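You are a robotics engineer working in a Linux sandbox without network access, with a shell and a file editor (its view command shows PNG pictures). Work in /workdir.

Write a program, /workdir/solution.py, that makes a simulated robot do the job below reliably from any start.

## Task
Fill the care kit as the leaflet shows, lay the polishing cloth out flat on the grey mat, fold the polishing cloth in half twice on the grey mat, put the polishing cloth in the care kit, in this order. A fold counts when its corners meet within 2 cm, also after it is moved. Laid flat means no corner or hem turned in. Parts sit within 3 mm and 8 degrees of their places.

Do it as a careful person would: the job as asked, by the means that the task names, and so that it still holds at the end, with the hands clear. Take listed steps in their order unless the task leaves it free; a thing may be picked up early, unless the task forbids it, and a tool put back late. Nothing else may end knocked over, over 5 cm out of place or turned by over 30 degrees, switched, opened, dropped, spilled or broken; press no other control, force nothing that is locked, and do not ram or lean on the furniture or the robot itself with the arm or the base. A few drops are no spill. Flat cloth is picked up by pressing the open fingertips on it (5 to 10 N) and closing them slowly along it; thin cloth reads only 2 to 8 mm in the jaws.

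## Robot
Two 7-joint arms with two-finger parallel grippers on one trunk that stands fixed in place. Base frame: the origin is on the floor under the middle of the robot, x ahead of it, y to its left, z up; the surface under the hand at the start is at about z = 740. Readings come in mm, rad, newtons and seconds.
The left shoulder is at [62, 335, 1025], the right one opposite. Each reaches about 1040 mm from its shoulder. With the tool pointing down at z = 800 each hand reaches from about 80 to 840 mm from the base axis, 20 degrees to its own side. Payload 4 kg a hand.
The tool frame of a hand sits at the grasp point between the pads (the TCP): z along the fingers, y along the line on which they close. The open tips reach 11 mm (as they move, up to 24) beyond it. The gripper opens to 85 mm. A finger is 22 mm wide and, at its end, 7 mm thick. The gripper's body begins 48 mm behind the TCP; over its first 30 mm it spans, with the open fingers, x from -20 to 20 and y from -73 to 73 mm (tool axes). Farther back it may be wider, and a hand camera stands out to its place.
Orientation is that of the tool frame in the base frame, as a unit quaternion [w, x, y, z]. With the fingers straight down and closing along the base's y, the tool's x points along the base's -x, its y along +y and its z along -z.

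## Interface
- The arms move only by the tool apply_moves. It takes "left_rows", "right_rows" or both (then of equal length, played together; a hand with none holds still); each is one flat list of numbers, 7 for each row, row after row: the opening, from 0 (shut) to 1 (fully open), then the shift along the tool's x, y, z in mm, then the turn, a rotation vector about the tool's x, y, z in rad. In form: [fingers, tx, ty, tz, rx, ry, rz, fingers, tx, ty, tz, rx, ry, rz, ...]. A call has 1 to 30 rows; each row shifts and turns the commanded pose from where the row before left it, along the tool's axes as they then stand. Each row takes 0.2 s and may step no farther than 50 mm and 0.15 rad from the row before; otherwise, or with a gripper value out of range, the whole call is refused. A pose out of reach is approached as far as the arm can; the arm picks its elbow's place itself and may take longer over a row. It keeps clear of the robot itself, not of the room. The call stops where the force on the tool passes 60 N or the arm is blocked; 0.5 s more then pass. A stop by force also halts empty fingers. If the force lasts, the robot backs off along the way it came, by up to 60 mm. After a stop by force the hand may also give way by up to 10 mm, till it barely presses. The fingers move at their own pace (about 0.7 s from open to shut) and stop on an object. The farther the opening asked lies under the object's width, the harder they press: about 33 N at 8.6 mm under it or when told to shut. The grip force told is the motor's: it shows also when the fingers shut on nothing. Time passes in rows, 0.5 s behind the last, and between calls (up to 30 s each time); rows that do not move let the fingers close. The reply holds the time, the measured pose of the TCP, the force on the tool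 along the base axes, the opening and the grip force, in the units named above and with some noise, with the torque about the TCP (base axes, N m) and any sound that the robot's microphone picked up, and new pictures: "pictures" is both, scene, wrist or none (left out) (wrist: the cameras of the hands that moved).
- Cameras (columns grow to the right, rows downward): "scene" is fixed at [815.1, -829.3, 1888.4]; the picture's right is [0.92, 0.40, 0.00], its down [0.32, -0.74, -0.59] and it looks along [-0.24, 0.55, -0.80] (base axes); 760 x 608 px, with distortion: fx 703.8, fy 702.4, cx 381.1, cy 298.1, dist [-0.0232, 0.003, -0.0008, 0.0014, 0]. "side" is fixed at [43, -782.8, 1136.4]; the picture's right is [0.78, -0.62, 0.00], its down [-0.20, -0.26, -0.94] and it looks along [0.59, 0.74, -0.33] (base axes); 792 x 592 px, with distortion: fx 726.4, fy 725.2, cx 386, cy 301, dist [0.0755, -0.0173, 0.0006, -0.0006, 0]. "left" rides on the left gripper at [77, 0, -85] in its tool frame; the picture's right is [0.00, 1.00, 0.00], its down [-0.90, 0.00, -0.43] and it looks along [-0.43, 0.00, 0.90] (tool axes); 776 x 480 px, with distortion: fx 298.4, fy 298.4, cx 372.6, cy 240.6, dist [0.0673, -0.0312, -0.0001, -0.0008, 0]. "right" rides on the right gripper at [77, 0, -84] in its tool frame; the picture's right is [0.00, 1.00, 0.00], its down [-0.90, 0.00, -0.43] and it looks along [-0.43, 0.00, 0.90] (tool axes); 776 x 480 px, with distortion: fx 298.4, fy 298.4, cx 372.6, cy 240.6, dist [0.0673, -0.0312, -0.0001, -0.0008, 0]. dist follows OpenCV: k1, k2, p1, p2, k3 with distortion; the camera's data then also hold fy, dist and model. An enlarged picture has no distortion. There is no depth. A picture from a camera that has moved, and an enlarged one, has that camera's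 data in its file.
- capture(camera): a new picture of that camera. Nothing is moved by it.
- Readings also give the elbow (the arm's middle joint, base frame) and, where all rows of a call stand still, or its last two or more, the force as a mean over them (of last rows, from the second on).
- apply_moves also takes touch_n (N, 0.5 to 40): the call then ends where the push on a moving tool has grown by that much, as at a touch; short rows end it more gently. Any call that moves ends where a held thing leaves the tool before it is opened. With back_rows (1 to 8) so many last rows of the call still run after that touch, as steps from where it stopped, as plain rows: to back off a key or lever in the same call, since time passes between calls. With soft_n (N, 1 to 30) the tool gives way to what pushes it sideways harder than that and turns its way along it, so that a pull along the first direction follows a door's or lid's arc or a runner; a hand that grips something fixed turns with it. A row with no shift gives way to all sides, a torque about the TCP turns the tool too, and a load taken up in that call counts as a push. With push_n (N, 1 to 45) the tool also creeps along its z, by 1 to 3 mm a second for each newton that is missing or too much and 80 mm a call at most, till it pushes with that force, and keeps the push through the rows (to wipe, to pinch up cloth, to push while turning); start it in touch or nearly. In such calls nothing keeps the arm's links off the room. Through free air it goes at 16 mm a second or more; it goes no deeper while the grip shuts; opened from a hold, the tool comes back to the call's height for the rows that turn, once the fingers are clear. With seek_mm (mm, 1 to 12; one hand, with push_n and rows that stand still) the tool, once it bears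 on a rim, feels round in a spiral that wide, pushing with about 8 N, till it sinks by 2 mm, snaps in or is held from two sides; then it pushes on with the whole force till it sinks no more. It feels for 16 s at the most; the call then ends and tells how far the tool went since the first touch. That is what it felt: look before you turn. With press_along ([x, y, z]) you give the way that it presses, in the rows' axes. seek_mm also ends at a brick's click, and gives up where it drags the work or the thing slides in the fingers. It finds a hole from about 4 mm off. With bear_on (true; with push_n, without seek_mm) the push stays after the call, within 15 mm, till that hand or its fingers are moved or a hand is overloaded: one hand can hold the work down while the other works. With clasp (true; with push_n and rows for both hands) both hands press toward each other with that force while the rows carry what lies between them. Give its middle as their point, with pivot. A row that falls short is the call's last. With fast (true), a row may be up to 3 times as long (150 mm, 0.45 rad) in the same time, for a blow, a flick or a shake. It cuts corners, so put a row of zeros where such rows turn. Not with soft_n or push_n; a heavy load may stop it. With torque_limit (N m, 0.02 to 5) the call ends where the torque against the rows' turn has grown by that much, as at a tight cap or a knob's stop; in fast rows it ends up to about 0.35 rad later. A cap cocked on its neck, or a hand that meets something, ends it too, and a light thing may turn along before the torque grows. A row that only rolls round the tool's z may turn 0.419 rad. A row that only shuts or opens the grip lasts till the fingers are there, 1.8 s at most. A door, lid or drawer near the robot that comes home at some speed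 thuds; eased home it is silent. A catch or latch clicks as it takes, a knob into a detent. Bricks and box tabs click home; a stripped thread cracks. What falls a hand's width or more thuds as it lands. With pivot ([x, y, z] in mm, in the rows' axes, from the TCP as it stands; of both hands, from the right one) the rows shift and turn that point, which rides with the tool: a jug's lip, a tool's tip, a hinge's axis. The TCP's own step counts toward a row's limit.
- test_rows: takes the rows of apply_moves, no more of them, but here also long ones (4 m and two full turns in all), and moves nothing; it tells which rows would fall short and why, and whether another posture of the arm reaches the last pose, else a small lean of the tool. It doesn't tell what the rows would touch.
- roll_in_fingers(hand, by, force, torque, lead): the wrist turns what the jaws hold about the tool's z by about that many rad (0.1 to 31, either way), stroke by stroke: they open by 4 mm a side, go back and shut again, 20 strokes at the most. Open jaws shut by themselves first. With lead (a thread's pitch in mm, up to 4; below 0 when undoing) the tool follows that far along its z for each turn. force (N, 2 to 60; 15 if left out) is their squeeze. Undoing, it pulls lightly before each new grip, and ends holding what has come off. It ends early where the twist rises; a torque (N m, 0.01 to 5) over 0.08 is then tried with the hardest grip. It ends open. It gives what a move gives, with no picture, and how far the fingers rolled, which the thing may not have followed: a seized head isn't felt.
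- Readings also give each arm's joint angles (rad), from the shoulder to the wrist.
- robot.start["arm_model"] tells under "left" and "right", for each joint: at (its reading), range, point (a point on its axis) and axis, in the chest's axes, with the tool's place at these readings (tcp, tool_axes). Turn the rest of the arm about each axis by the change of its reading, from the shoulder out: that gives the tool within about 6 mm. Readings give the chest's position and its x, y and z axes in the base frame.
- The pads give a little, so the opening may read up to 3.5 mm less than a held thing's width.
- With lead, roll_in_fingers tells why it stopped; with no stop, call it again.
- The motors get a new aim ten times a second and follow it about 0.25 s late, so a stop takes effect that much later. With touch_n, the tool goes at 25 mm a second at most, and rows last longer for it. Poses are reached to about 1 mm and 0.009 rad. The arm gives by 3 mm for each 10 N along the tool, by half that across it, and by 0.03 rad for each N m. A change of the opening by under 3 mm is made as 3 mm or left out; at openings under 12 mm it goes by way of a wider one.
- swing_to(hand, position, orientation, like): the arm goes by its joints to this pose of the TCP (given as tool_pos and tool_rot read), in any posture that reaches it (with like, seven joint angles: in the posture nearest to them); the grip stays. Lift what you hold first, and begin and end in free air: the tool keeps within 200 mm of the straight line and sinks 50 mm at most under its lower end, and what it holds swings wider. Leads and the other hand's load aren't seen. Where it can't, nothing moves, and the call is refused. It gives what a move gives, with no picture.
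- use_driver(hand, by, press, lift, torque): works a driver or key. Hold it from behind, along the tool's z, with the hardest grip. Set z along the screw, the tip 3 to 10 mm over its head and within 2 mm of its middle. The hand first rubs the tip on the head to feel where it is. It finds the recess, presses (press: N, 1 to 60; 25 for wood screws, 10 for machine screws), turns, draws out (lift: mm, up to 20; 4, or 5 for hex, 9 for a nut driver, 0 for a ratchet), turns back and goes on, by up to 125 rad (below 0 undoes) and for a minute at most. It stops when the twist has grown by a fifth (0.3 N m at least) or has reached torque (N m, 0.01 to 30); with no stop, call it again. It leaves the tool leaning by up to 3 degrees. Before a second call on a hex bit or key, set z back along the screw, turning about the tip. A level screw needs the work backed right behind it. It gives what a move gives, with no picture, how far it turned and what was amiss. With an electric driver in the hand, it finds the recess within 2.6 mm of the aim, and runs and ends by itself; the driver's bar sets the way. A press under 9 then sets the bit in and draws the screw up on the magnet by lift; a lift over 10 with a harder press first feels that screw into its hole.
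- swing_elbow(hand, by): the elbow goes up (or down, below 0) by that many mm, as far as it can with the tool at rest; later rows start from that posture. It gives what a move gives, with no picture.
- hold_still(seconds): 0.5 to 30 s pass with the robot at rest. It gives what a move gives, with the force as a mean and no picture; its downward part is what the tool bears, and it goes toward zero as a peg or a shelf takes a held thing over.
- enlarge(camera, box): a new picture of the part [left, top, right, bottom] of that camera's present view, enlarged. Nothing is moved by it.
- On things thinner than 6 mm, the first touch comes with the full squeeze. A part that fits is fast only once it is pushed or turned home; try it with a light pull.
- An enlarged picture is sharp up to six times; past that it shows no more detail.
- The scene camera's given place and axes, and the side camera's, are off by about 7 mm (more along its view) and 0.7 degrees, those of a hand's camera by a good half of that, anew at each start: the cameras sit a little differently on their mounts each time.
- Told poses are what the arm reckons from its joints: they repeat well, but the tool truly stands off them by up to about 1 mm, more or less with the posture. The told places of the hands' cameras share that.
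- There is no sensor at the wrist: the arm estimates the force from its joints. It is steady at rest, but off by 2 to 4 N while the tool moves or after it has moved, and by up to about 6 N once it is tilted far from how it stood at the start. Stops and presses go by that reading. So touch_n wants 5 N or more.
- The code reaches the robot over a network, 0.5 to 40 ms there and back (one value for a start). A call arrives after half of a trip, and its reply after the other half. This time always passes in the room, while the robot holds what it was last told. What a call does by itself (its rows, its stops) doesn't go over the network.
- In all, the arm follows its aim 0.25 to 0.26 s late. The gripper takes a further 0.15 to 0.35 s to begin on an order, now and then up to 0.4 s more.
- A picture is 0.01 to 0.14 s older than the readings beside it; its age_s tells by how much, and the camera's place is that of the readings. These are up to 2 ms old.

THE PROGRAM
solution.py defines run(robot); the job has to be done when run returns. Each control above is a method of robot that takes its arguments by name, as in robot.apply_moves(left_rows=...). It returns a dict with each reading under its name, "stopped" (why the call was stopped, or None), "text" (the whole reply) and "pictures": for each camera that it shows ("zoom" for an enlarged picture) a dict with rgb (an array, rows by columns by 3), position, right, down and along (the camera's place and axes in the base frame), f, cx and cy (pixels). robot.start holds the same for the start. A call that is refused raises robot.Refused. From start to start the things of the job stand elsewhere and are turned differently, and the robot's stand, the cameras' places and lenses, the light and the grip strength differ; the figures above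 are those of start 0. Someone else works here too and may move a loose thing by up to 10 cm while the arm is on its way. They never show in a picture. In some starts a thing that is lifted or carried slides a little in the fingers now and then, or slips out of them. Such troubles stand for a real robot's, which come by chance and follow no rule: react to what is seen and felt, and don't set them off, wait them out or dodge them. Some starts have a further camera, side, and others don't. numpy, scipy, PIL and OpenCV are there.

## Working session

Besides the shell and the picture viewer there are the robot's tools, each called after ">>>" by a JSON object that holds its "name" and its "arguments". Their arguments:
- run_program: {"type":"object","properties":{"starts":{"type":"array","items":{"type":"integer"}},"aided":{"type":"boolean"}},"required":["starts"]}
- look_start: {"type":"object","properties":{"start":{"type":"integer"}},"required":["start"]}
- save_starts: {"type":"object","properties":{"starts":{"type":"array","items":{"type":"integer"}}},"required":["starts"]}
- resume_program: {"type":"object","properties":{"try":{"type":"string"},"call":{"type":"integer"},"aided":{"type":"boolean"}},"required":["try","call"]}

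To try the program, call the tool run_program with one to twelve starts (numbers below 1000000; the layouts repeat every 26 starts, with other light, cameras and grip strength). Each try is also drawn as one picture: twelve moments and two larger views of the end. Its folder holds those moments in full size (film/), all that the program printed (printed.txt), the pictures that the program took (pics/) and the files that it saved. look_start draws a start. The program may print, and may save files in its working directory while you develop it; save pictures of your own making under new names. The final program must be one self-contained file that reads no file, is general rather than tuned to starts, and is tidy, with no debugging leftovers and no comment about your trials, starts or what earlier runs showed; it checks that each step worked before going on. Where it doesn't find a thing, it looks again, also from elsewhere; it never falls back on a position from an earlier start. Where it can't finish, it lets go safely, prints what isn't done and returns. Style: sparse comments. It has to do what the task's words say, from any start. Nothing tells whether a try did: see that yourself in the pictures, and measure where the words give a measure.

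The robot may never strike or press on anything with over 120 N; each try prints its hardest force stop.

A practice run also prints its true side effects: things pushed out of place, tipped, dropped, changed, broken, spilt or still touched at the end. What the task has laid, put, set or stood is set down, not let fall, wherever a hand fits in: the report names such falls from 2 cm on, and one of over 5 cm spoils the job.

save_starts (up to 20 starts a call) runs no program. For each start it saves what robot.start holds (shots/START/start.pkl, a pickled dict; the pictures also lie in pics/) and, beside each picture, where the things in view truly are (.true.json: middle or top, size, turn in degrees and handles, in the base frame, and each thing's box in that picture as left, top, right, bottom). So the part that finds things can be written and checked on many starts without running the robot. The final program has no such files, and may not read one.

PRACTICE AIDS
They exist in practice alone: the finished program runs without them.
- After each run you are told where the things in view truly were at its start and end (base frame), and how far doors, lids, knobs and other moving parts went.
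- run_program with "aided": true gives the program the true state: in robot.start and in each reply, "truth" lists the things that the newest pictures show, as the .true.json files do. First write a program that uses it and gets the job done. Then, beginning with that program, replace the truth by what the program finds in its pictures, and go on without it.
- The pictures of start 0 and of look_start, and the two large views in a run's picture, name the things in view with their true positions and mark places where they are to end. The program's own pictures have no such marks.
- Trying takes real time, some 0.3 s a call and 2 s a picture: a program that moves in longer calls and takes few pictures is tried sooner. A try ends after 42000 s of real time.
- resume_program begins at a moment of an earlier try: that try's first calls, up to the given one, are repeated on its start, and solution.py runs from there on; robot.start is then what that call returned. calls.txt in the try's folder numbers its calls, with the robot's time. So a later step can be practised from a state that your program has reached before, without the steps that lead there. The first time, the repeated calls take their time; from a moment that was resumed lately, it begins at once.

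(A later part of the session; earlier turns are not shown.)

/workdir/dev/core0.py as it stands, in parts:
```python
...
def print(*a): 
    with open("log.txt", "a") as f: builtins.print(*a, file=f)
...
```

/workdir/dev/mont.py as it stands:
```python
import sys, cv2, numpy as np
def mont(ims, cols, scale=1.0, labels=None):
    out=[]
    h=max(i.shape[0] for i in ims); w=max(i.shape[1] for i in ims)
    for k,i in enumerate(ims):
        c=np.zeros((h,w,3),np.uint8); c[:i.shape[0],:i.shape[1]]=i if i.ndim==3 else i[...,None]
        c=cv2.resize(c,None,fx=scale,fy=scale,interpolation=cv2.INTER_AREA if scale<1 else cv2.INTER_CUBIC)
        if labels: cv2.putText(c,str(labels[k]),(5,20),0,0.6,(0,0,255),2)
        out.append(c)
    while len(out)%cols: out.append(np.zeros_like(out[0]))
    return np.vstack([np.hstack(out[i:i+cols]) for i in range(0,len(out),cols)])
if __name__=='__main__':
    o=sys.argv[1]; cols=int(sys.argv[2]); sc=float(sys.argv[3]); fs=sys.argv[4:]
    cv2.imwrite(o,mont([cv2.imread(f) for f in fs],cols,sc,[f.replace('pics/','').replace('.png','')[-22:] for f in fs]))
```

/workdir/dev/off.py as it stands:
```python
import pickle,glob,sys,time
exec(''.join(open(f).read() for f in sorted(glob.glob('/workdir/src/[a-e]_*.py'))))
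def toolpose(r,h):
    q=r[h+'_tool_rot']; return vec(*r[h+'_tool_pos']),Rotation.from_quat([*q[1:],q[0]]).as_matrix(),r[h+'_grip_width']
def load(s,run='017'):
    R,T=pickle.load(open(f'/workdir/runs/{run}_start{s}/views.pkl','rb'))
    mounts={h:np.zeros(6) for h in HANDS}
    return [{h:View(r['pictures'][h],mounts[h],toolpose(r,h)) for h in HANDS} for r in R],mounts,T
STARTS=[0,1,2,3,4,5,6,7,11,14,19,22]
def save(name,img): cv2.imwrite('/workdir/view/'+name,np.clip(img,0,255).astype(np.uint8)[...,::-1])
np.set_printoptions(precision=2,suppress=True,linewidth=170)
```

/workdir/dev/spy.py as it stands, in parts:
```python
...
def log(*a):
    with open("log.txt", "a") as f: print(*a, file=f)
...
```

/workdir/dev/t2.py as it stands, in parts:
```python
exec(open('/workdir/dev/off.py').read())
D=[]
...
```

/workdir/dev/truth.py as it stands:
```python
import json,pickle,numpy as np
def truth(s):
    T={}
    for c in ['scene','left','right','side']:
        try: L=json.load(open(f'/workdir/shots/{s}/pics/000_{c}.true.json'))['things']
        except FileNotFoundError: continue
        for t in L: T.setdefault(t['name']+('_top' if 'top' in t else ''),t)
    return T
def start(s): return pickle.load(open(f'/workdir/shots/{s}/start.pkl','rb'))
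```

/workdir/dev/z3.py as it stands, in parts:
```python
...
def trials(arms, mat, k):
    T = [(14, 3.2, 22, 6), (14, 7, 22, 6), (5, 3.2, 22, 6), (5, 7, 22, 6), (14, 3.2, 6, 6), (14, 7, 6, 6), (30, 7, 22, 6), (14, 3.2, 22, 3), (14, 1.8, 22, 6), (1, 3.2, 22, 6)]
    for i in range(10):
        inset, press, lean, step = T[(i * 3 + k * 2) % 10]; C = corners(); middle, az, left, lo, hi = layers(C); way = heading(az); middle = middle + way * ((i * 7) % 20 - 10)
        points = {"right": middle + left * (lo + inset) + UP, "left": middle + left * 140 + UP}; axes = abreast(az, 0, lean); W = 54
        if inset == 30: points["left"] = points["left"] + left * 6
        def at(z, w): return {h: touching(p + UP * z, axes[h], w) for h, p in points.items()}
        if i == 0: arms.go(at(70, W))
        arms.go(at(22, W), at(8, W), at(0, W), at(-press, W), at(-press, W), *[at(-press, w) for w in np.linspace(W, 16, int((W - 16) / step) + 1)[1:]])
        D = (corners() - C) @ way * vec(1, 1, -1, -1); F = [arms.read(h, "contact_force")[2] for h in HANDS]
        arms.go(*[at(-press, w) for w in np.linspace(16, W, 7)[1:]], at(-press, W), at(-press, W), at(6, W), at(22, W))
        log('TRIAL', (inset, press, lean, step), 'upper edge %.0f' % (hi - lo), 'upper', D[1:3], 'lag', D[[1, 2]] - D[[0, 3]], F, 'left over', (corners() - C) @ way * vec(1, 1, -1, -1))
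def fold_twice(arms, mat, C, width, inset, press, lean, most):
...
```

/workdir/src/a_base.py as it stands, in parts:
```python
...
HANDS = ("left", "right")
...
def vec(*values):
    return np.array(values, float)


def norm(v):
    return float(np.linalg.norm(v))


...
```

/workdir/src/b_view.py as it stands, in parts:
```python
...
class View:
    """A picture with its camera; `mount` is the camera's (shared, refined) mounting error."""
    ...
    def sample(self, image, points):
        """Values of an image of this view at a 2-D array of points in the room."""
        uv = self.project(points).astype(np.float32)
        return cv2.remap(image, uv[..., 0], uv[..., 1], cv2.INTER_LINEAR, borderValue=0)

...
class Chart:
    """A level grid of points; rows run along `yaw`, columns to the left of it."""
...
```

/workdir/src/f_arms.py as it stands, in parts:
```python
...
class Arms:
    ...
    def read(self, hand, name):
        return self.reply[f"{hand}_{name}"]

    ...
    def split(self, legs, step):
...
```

View /workdir/view/a.png

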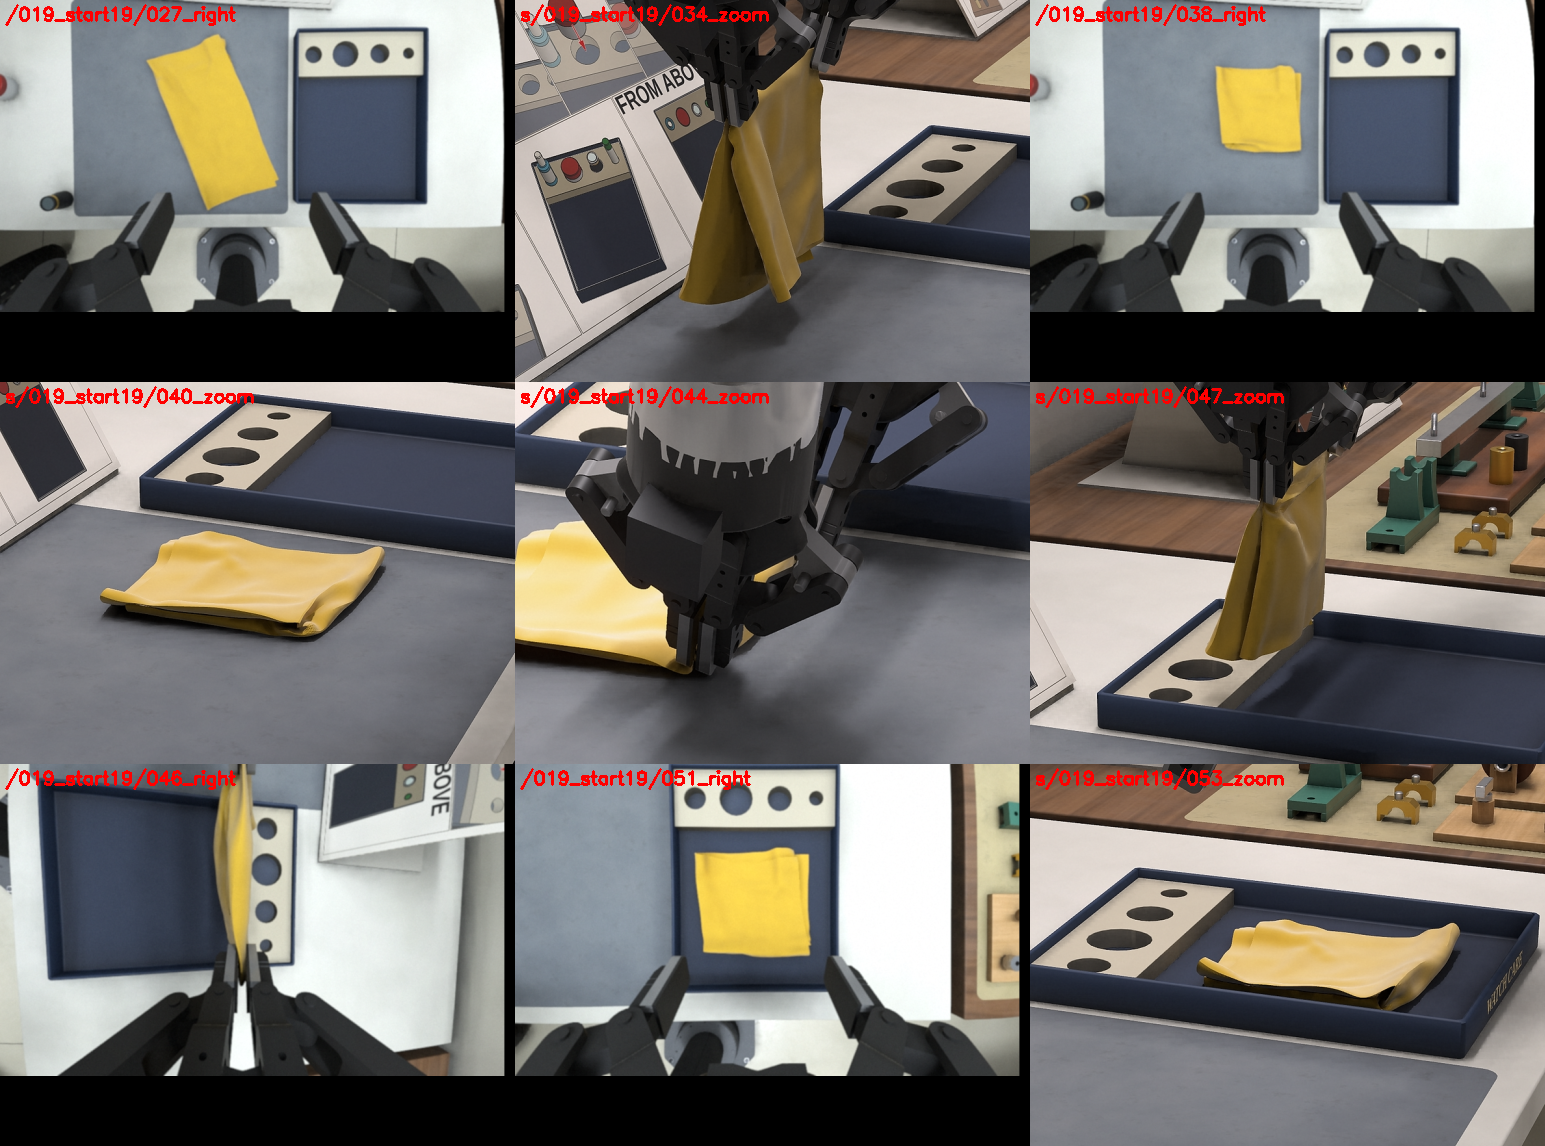

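```bash
cd /workdir && cat > dev/folds.py <<'E'
import sys,re,glob,numpy as np
np.set_printoptions(precision=0,suppress=True,linewidth=170)
def u(v): return v/np.linalg.norm(v)
for run in sys.argv[1:]:
  for d in sorted(glob.glob(f'/workdir/runs/{run}_start*'),key=lambda s:int(s.split('start')[-1])):
    try: L=open(d+'/log.txt').read().split('\n')
    except: continue
    out=d.split('/')[-1]+' '
    for l in L:
        m=re.match(r'\s*cloth (\w+(?: near)?) (\[\[.*\]\])(.*)',l)
        if not m: continue
        C=np.array(eval(m[2]))[:,:2]; tag=m[1]
        if tag.startswith('tug'): out+=f" | {tag} "+str(np.array([np.linalg.norm(C[i]-C[(i+1)%4]) for i in range(4)]))
        if tag=='fold1':
            w=u(C[2]+C[3]-C[0]-C[1]); n=np.array([-w[1],w[0]])
            out+=" | f1 near"+str(np.array([(C[1]-C[0])@w,(C[1]-C[0])@n]))+" far"+str(np.array([(C[2]-C[3])@w,(C[2]-C[3])@n]))+" L%.0f %.0f"%(np.linalg.norm(C[0]-C[3]),np.linalg.norm(C[1]-C[2]))
        if tag in('fold2','kit'):
            out+=f" | {tag} max %.0f "%max(np.linalg.norm(a-b) for a in C for b in C)+''.join(str(c) for c in C-C.mean(0))
    print(re.sub(r' +',' ',out).replace('.',''))
E
python3 dev/folds.py 018 019; cat runs/018_start0/printed.txt | head; ls runs/018_start0; ls runs | sed 's/_.*//' | uniq -c
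```

```text
018_start0 | tug [295 301 297 293] | f1 near[-10 6] far[-3 1] L293 300 | fold2 max 12 [ 2 -0][-4 -2][-4 -2][6 5] | kit max 16 [ 5 -4][-5 -4][-5 -1][5 8]
018_start1 | tug [292 300 297 292] | tug near [300 300 294 292] | f1 near[ 2 -8] far[11 10] L293 301 | fold2 max 14 [6 4][-6 -2][-0 -0][ 2 -2]
018_start2 
018_start3 
018_start5 
018_start6 
018_start7 | tug [293 286 294 292] | tug near [302 290 291 293] | f1 near[-4 5] far[-2 5] L294 295 | fold2 max 9 [-0 -2][-2 -0][-2 -0][6 3] | kit max 35 [ -1 -17][ -9 -14][ 2 15][ 8 17]
018_start11 | tug [292 300 298 289] | tug near [299 300 296 290] | f1 near[-3 -2] far[2 0] L296 301 | fold2 max 27 [-3 -3][-6 -4][-5 -6][14 13] | kit max 110 [14 29][-11 -28][ -7 -56][ 3 54]
018_start14 | tug [295 300 296 283] | f1 near[-11 7] far[0 0] L291 302 | fold2 max 93 [-10 15][ -6 -29][-12 -34][30 49] | kit max 102 [18 50][-12 -48][-11 -48][ 4 46]
018_start19 | tug [292 300 296 291] | tug near [299 301 295 291] | f1 near[-2 -8] far[8 1] L292 302 | fold2 max 39 [16 16][-10 -13][-6 -7][0 4] | kit max 32 [14 10][ 0 -1][-10 -11][-4 2]
019_start0 | f1 near[-10 5] far[-2 1] L292 300 | fold2 max 76 [-18 34][ 11 -34][ 6 -38][ 0 37] | kit max 114 [20 51][ -6 -34][-21 -55][ 8 37]
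019_start1 | f1 near[25 -7] far[42 45] L285 302 | fold2 max 61 [14 -3][-20 -11][22 30][-16 -17] | kit max 50 [ 9 -11][-7 2][16 23][-19 -13]
019_start2 | f1 near[-9 -0] far[-1 0] L292 299
019_start3 | f1 near[-15 8] far[-6 0] L291 300
019_start4 
019_start6 | f1 near[-13 7] far[-2 -0] L290 301
019_start7 | f1 near[-12 8] far[-3 2] L291 300 | fold2 max 75 [12 19][-10 -22][-22 -29][20 32]
019_start11 | f1 near[-7 -1] far[3 2] L292 302 | fold2 max 85 [-8 23][ 11 -27][ -1 -40][-2 45] | kit max 129 [32 58][-20 -44][-24 -58][14 44]
019_start14 
019_start15 | f1 near[-3 5] far[16 11] L280 299 | fold2 max 35 [ 8 -8][-20 -4][14 5][-0 8]
019_start19 | f1 near[-11 8] far[10 8] L281 301 | fold2 max 19 [-0 -8][-8 -4][2 6][8 6] | kit max 22 [ 1 -10][-3 -8][-5 8][ 7 10]
019_start22 | f1 near[ 13 -16] far[22 -9] L291 300
calls.txt
film
film.png
log.txt
pics
printed.txt
r000.pkl
r002.pkl
r003.pkl
r004.pkl
r005.pkl
r014.pkl
r016.pkl
r022.pkl
r025.pkl
r027.pkl
r031.pkl
r035.pkl
r039.pkl
solution.py
      1 003
      1 004
      1 005
      3 006
     12 007
      6 008
      6 009
      1 010
      6 011
      1 012
      1 013
      6 014
      8 015
      1 016
     12 017
     10 018
     12 019
```

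```bash
cd /workdir && python3 - <<'E'
import sys; sys.path.insert(0,'dev')
from truth import *
for s in range(0,40):
    T=truth(s); c=T.get('polishing cloth'); M=T['grey mat_top']['top']
    C=np.array(c['own_corners']); 
    print(s,M[:2],(C-[M[0],M[1],740]).astype(int).tolist(),c['lies_open'], 'side' in start(s)['pictures'])
print(T)
E
```

```text
0 [615.0, -60.0] [[-109, 10, 1], [-158, -70, 9], [109, -97, 1], [113, 144, 2]] 0.44 True
1 [715.0, -10.0] [[-115, 34, 1], [-184, -27, 8], [68, -124, 1], [138, 104, 1]] 0.44 True
2 [665.0, -10.0] [[-120, 14, 1], [-141, -75, 8], [120, -12, 1], [45, 216, 2]] 0.44 True
3 [715.0, -10.0] [[-133, 50, 1], [-184, -26, 9], [82, -63, 1], [94, 179, 2]] 0.44 True
4 [615.0, 40.0] [[-127, 56, 1], [-191, -10, 9], [68, -89, 1], [121, 144, 2]] 0.45 True
5 [615.0, 40.0] [[-131, 9, 1], [-176, -70, 8], [94, -83, 1], [84, 158, 2]] 0.44 True
6 [615.0, -10.0] [[-76, -5, 1], [-93, -93, 5], [166, -14, 1], [78, 208, 1]] 0.44 True
7 [565.0, -60.0] [[-139, 30, 1], [-191, -43, 2], [70, -91, 1], [95, 148, 2]] 0.44 True
8 [665.0, 40.0] [[-152, 16, 1], [-200, -58, 3], [69, -82, 1], [69, 158, 2]] 0.44 True
9 [615.0, -60.0] [[-116, 98, 1], [-189, 41, 8], [50, -81, 1], [142, 144, 2]] 0.44 True
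10 [615.0, -60.0] [[-103, 27, 1], [-163, -44, 6], [98, -108, 1], [137, 128, 1]] 0.44 True
11 [665.0, 40.0] [[-76, -23, 1], [-94, -110, 2], [161, -47, 1], [85, 184, 2]] 0.44 True
12 [665.0, -10.0] [[-112, 0, 1], [-135, -88, 6], [127, -31, 1], [55, 200, 2]] 0.44 True
13 [615.0, -60.0] [[-87, -32, 1], [-106, -118, 1], [154, -49, 1], [78, 172, 1]] 0.43 True
14 [565.0, 90.0] [[-94, 17, 1], [-132, -57, 2], [132, -63, 2], [108, 182, 3]] 0.44 True
15 [565.0, -10.0] [[-124, 45, 1], [-170, -30, 2], [94, -57, 1], [93, 186, 2]] 0.45 True
16 [565.0, -10.0] [[-122, 13, 1], [-177, -60, 7], [88, -111, 1], [111, 129, 2]] 0.44 True
17 [615.0, -10.0] [[-86, 56, 1], [-136, -22, 5], [132, -47, 1], [130, 193, 2]] 0.44 True
18 [615.0, 40.0] [[-111, 59, 1], [-175, -6, 10], [83, -88, 1], [136, 148, 2]] 0.44 True
19 [665.0, 90.0] [[-100, 78, 1], [-144, 1, 4], [123, -16, 1], [117, 225, 2]] 0.44 True
20 [665.0, -10.0] [[-74, 124, 1], [-130, 52, 7], [133, -3, 1], [161, 237, 2]] 0.44 True
21 [615.0, -10.0] [[-143, 90, 1], [-203, 23, 3], [56, -48, 1], [101, 187, 2]] 0.44 True
22 [665.0, -10.0] [[-149, 68, 1], [-207, -3, 8], [56, -64, 1], [89, 174, 1]] 0.44 True
23 [615.0, -60.0] [[-69, 37, 1], [-116, -40, 1], [151, -66, 1], [151, 175, 2]] 0.45 True
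24 [615.0, -60.0] [[-136, -32, 1], [-168, -115, 6], [100, -83, 1], [53, 150, 2]] 0.43 True
25 [665.0, 40.0] [[-87, 63, 1], [-143, -9, 8], [120, -66, 1], [152, 173, 2]] 0.44 True
26 [615.0, -60.0] [[-109, 10, 1], [-158, -70, 9], [109, -97, 1], [113, 144, 2]] 0.44 True
27 [715.0, -10.0] [[-115, 34, 1], [-184, -27, 8], [68, -124, 1], [138, 104, 1]] 0.44 True
28 [665.0, -10.0] [[-120, 14, 1], [-141, -74, 8], [120, -12, 1], [45, 216, 2]] 0.44 True
29 [715.0, -10.0] [[-133, 50, 1], [-184, -26, 9], [82, -63, 1], [94, 179, 2]] 0.44 True
30 [615.0, 40.0] [[-127, 56, 1], [-191, -10, 9], [68, -89, 1], [121, 144, 2]] 0.45 True
31 [615.0, 40.0] [[-131, 9, 1], [-176, -70, 8], [94, -83, 1], [84, 158, 2]] 0.44 True
32 [615.0, -10.0] [[-76, -5, 1], [-93, -94, 5], [165, -15, 1], [78, 208, 1]] 0.44 True
33 [565.0, -60.0] [[-139, 30, 1], [-191, -43, 2], [70, -91, 1], [95, 148, 2]] 0.44 True
34 [665.0, 40.0] [[-152, 16, 1], [-200, -58, 3], [69, -82, 1], [69, 158, 2]] 0.44 True
35 [615.0, -60.0] [[-116, 98, 1], [-189, 41, 8], [50, -81, 1], [142, 144, 2]] 0.44 True
36 [615.0, -60.0] [[-103, 27, 1], [-163, -44, 6], [98, -108, 1], [137, 128, 1]] 0.44 True
37 [665.0, 40.0] [[-76, -23, 1], [-94, -110, 2], [161, -46, 1], [85, 184, 2]] 0.44 True
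38 [665.0, -10.0] [[-112, 0, 1], [-135, -88, 6], [127, -31, 1], [55, 200, 2]] 0.44 True
39 [615.0, -60.0] [[-87, -32, 1], [-106, -118, 1], [154, -49, 1], [78, 172, 1]] 0.43 True
{'link tube': {'name': 'link tube', 'centre': [520.0, 302.0, 769.0], 'size': [18.0, 18.0, 58.0], 'yaw': 43.0, 'tilt': 0, 'foot_top_z': [740.0, 798.0], 'box': [411, 437, 425, 468]}, 'cleaner bottle': {'name': 'cleaner bottle', 'centre': [560.0, 407.0, 776.0], 'size': [28.0, 28.0, 72.0], 'yaw': -90.0, 'tilt': 0, 'foot_top_z': [740.0, 812.0], 'box': [410, 511, 433, 550]}, 'polish tin': {'name': 'polish tin', 'centre': [687.0, 252.0, 754.0], 'size': [44.0, 44.0, 29.0], 'yaw': 149.0, 'tilt': 0, 'foot_top_z': [740.0, 769.0], 'box': [280, 448, 313, 484]}, 'black loupe': {'name': 'black loupe', 'centre': [613.0, 398.0, 757.0], 'size': [32.0, 32.0, 34.0], 'yaw': -154.0, 'tilt': 0, 'foot_top_z': [740.0, 774.0], 'box': [369, 527, 393, 559]}, 'polishing cloth': {'name': 'polishing cloth', 'centre': [648.0, -68.0, 748.0], 'corners': [[777.0, 0.0, 746.0], [693.0, 112.0, 741.0], [509.0, -178.0, 741.0], [563.0, -206.0, 744.0]], 'top_z': 772.0, 'own_corners': [[528.0, -92.0, 741.0], [509.0, -178.0, 741.0], [769.0, -109.0, 741.0], [693.0, 112.0, 741.0]], 'lies_open': 0.43, 'box': [203, 254, 331, 398]}, 'grey mat_top': {'name': 'grey mat', 'top': [615.0, -60.0, 740.0], 'size': [400.0, 400.0], 'yaw': -90.0}, 'care kit_top': {'name': 'care kit', 'top': [557.0, -382.0, 745.0], 'size': [216.0, 220.0], 'yaw': -90.0}, 'care kit': {'name': 'care kit', 'centre': [595.0, -382.0, 753.0], 'size': [228.0, 308.0, 26.0], 'yaw': -90.0, 'tilt': 0, 'foot_top_z': [740.0, 766.0], 'box': [184, 163, 344, 260]}}
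```

```bash
cd /workdir && for s in 2 3 6 22; do echo == $s; grep -h TRIAL runs/019_start$s/log.txt | sed 's/np.float64//g; s/TRIAL //; s/upper edge/ue/; s/left over/LO/; s/  */ /g'; done; grep -h "gather\|lift\|hang" runs/018_start{0,1,7,11,14,19}/log.txt | sed 's/p=\[[^]]*\]//g; s/F=\[[^]]*\]//g' | grep -v cloth | cut -c1-90 | paste - - - | cut -c1-230
```

```text
== 2
(14, 3.2, 22, 6) ue 0 upper [21. 20.5] lag [3.4 1.3] [2.9, 3.6] LO [ 9. 4. 12.8 16.6]
(5, 7, 22, 6) ue 3 upper [16.4 13.6] lag [10.1 8.2] [9.6, 9.0] LO [3.8 3.8 1.6 3.8]
(30, 7, 22, 6) ue 3 upper [20.8 19.1] lag [0.3 8.9] [9.1, 9.9] LO [9.5 8.5 3.2 2.9]
(1, 3.2, 22, 6) ue 3 upper [ 8.6 11. ] lag [8.8 8. ] [3.6, 2.9] LO [-1.2 5.1 -0.7 1.5]
(5, 3.2, 22, 6) ue 1 upper [18.3 14.2] lag [ 6.2 10.9] [4.1, 3.9] LO [4.7 1.5 2.1 1.4]
(14, 7, 6, 6) ue 0 upper [17.7 17.2] lag [ 2.2 11.7] [9.6, 10.6] LO [ 4.1 1.7 2.2 -2.6]
(14, 1.8, 22, 6) ue 1 upper [17.8 16.2] lag [8.2 3.9] [4.1, 2.9] LO [-4.3 -0.6 2.4 8.5]
(14, 7, 22, 6) ue 1 upper [19.3 12.8] lag [2.6 5.7] [10.2, 9.5] LO [ 7.5 0.9 0.8 -4. ]
(14, 3.2, 6, 6) ue 2 upper [19. 16.4] lag [1.8 6.9] [4.3, 5.0] LO [12.6 13.5 1.5 4.1]
(14, 3.2, 22, 3) ue 2 upper [13.3 15.6] lag [0.8 5.3] [2.3, 7.3] LO [-2.8 -3.7 2.6 0.4]
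== 3
(5, 3.2, 22, 6) ue 4 upper [ 9.7 18.3] lag [7.5 6.8] [6.0, 5.3] LO [-1.4 3.6 7.1 8.4]
(14, 7, 6, 6) ue 2 upper [20.6 17. ] lag [3.2 6.3] [9.6, 9.0] LO [8.2 4.7 7.2 5. ]
(14, 1.8, 22, 6) ue 3 upper [17.6 14.4] lag [8.3 4. ] [2.8, 2.9] LO [9.3 4.5 1.9 5.4]
(14, 7, 22, 6) ue 5 upper [22.2 16.9] lag [5.7 6.4] [7.7, 8.5] LO [0.2 3.5 4.6 3.2]
(14, 3.2, 6, 6) ue 3 upper [19.2 17.2] lag [1.4 4.9] [3.7, 4.0] LO [11.7 11.4 7. 8.5]
(14, 3.2, 22, 3) ue 3 upper [12.5 17.2] lag [9.3 8.9] [5.4, 3.6] LO [-5.4 -3.4 3.2 0.4]
(14, 3.2, 22, 6) ue 2 upper [16.7 17.3] lag [5.1 4.9] [4.7, 5.0] LO [-1.7 -1.9 6.6 11.2]
(5, 7, 22, 6) ue 2 upper [19.2 19.8] lag [ 9.5 14.4] [10.8, 9.2] LO [3.6 4.3 3.9 2.5]
(30, 7, 22, 6) ue 0 upper [14.4 27.6] lag [ 1.7 21.6] [7.8, 8.6] LO [7.8 6.3 4.7 3.1]
(1, 3.2, 22, 6) ue 0 upper [ 9.4 14.7] lag [9.8 7.9] [6.2, 3.5] LO [-2.3 4.7 4.5 5.9]
== 6
(30, 7, 22, 6) ue 3 upper [27.5 23.6] lag [7.4 2.2] [13.3, 7.2] LO [ 2.1 4.9 11.1 13.1]
(1, 3.2, 22, 6) ue 4 upper [10.5 0.5] lag [3.5 1.3] [7.7, 1.7] LO [ 5.7 9.2 -0.7 -2.3]
(5, 3.2, 22, 6) ue 2 upper [19.1 20.2] lag [ 1.9 12.2] [7.6, 6.5] LO [2.8 2.1 5.8 6.7]
(14, 7, 6, 6) ue 1 upper [20.4 13.7] lag [3.7 0.4] [11.3, 12.1] LO [-0.2 0.2 -0.9 -0.9]
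(14, 1.8, 22, 6) ue 2 upper [22. 18.3] lag [12.7 13.6] [2.9, 6.0] LO [-1.1 3.2 -0.2 -4.3]
(14, 7, 22, 6) ue -2 upper [21.5 19.8] lag [4.7 7.5] [13.6, 11.6] LO [ 4.7 6.2 3.3 -3.3]
(14, 3.2, 6, 6) ue -4 upper [24.2 18.6] lag [8.8 0.5] [6.1, 4.7] LO [12.2 7.6 3.8 9. ]
(14, 3.2, 22, 3) ue -1 upper [17.9 15.6] lag [2.6 3.9] [6.0, 5.8] LO [3.6 2.6 0.5 0.6]
(14, 3.2, 22, 6) ue -2 upper [19.3 17.4] lag [3.6 4. ] [6.8, 5.8] LO [6. 4.1 1.7 1.7]
(5, 7, 22, 6) ue -1 upper [17.9 17.9] lag [-0.1 4.8] [13.0, 13.3] LO [6.8 5.4 1.4 1.8]
== 22
(14, 1.8, 22, 6) ue -12 upper [24.2 22.3] lag [22.9 20.2] [-1.0, 3.0] LO [ 0.4 9.9 11.9 1.2]
(14, 7, 22, 6) ue -17 upper [15.8 18.4] lag [-2.8 0.9] [6.2, 8.0] LO [8.5 9.2 2.8 4.2]
(14, 3.2, 6, 6) ue -13 upper [ 9.8 17.4] lag [-6.7 1.3] [0.8, 5.2] LO [6.9 1.3 2.2 5.7]
(14, 3.2, 22, 3) ue -11 upper [12.3 12.9] lag [3.7 1.9] [3.9, 3.7] LO [-6.8 -0.3 -1.7 -3.9]
(14, 3.2, 22, 6) ue -14 upper [10.7 21. ] lag [-2.6 3.5] [1.4, 5.5] LO [ 5.3 3.2 3.4 14. ]
(5, 7, 22, 6) ue -10 upper [ 9.1 18.9] lag [-4.5 9.9] [5.9, 8.6] LO [ 2.9 -0.6 2.2 -4.8]
(30, 7, 22, 6) ue -11 upper [17.2 17.5] lag [0.6 0.7] [5.3, 8.9] LO [-3.8 -2.9 3.9 3.2]
(1, 3.2, 22, 6) ue -14 upper [15.5 18.6] lag [4.5 8.8] [2.1, 4.5] LO [6. 7.2 4.2 7.6]
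(5, 3.2, 22, 6) ue -10 upper [ 8.3 20.1] lag [-2.1 11.6] [1.7, 4.2] LO [4.1 0. 4.1 2.9]
(14, 7, 6, 6) ue -11 upper [14. 17.] lag [-5.4 0.6] [5.4, 8.3] LO [1.3 3.2 2. 3.2]
[7] t=38.9 gather | l   w=2.7 gf=3.8 | r   w=2.0 gf=32.9	[18] t=73.3 gather | l   w=2.0 gf=32.8 | r   w=7.7 gf=17.5	[24] t=91.3 gather | r   w=2.7 gf=32.8 | l   w=4.1 gf=4.2
[25] t=92.9 lift | l   w=2.4 gf=32.7 | r   w=2.7 gf=32.0	[28] t=96.2 hang | l   w=2.4 gf=32.7 | r   w=2.7 gf=33.2	[36] t=121.8 hang | l   w=2.4 gf=32.7 | r   w=2.7 gf=33.5
[7] t=27.1 gather | l   w=2.1 gf=24.9 | r   w=2.1 gf=25.0	[19] t=62.4 gather | l   w=6.9 gf=10.6 | r   w=8.1 gf=15.6	[25] t=85.2 gather | r   w=5.1 gf=3.6 | l   w=4.8 gf=6.3
[26] t=86.8 lift | l   w=3.6 gf=3.2 | r   w=2.7 gf=25.1	[29] t=90.9 hang | l   w=3.6 gf=3.7 | r   w=2.7 gf=25.0	[37] t=114.3 hang | l   w=2.4 gf=5.8 | r   w=0.9 gf=24.6
[7] t=35.4 gather | l   w=2.0 gf=42.4 | r   w=2.0 gf=41.9	[20] t=72.1 gather | l   w=2.0 gf=41.7 | r   w=2.0 gf=41.9	[26] t=96.2 gather | r   w=4.0 gf=6.1 | l   w=2.4 gf=41.9
[27] t=97.8 lift | l   w=2.4 gf=41.3 | r   w=2.4 gf=42.3	[30] t=101.3 hang | l   w=2.4 gf=42.1 | r   w=2.4 gf=42.0	[38] t=126.3 hang | l   w=1.6 gf=42.0 | r   w=2.4 gf=42.2
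[7] t=34.7 gather | l   w=2.9 gf=4.6 | r   w=2.0 gf=5.8	[20] t=72.9 gather | l   w=2.3 gf=5.5 | r   w=2.3 gf=6.7	[26] t=98.4 gather | r   w=3.5 gf=10.8 | l   w=2.9 gf=39.3
[27] t=99.5 lift | l   w=2.9 gf=38.6 | r   w=3.5 gf=9.2	[30] t=102.6 hang | l   w=2.9 gf=39.0 | r   w=3.2 gf=9.4	[38] t=125.0 hang | l   w=3.2 gf=5.8 | r   w=0.9 gf=39.1
[7] t=35.5 gather | l   w=6.4 gf=7.2 | r   w=2.0 gf=10.3	[17] t=64.4 gather | l   w=2.8 gf=2.9 | r   w=8.0 gf=15.3	[23] t=84.1 gather | r   w=7.6 gf=11.0 | l   w=4.0 gf=4.7
[24] t=85.3 lift | l   w=4.0 gf=4.7 | r   w=7.6 gf=11.1	[27] t=88.8 hang | l   w=3.6 gf=3.8 | r   w=7.6 gf=10.9	[35] t=113.5 hang | l   w=2.8 gf=5.3 | r   w=1.6 gf=20.4
[7] t=25.3 gather | l   w=2.4 gf=8.5 | r   w=2.4 gf=4.4	[19] t=62.0 gather | l   w=2.4 gf=3.5 | r   w=7.2 gf=26.4	[25] t=81.7 gather | r   w=2.8 gf=6.8 | l   w=2.8 gf=9.6
[26] t=82.8 lift | l   w=2.8 gf=8.6 | r   w=2.8 gf=6.9	[29] t=85.9 hang | l   w=2.8 gf=8.3 | r   w=2.8 gf=7.0	[37] t=108.4 hang | l   w=2.4 gf=32.8 | r   w=1.6 gf=32.9
```

```bash
cd /workdir && cat >> dev/off.py <<'E'

import os,re,json
from PIL import Image
def frames(run):
    """[(call number, reply, truth, {camera: picture})] of a run folder."""
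    d=f'/workdir/runs/{run}'; out=[]
    shots={}
    for f in glob.glob(d+'/pics/*.json'):
        if 'zoom' in f or 'true' in f: continue
        j=json.load(open(f)); shots[(f.split('_')[-1][:-5],tuple(np.round(j['position'],0)),f)]=f[:-5]+'.png'
    used=set()
    for f in sorted(glob.glob(d+'/r[0-9]*.pkl')):
        r,T=pickle.load(open(f,'rb'))
        for c,p in r['pictures'].items():
            k=min((k for k in shots if k[0]==c and k not in used),key=lambda k:(round(norm(vec(*k[1])-p['position'])/3),k[2])); used.add(k)
            p['file']=shots[k]
        out.append((int(f[-7:-4]),r,T))
    return out
def views_of(r,mounts):
    V={}
    for h in HANDS:
        if h in r['pictures']:
            p=dict(r['pictures'][h]); p['rgb']=np.array(Image.open(p['file']).convert('RGB')); V[h]=View(p,mounts[h],toolpose(r,h))
    return V
def mounts_of(run):
    t=open(f'/workdir/runs/{run}/log.txt').read(); m=re.search(r"cal .*?(\{'left.*?\})",t,re.S)
    return eval(m[1],{'array':np.array}) if m else {h:np.zeros(6) for h in HANDS}
E
cat > dev/t3.py <<'E'
exec(open('/workdir/dev/off.py').read())
from mont import mont
ims=[];lab=[]
for s in (0,1,7,11,14,19):
    run=f'018_start{s}'; M=mounts_of(run); n=0
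    for k,r,T in frames(run):
        if len(r['pictures'])!=2 or abs(r['left_tool_pos'][2]-1000)>3: continue
        V=views_of(r,M); m=T['grey mat_top']['top']; ch=Chart(vec(m[0],m[1],742),(260,260),2.0)
        im=V['right'].sample(V['right'].rgb,ch.points).astype(np.uint8)[::-1,::-1,::-1].copy()
        for i,c in enumerate(T['polishing cloth']['own_corners']):
            cv2.putText(im,str(i),(int(130-(c[1]-m[1])/2),int(130-(c[0]-m[0])/2)),0,0.4,(0,0,255),1)
        ims.append(im); lab.append(f'{s}:{k}'); n+=1
    while n<6: ims.append(ims[-1]*0); lab.append(''); n+=1
cv2.imwrite('/workdir/view/a.png',mont(ims,6,1.0,lab))
E
cd dev && python3 t3.py
```

```text
(no output)
```

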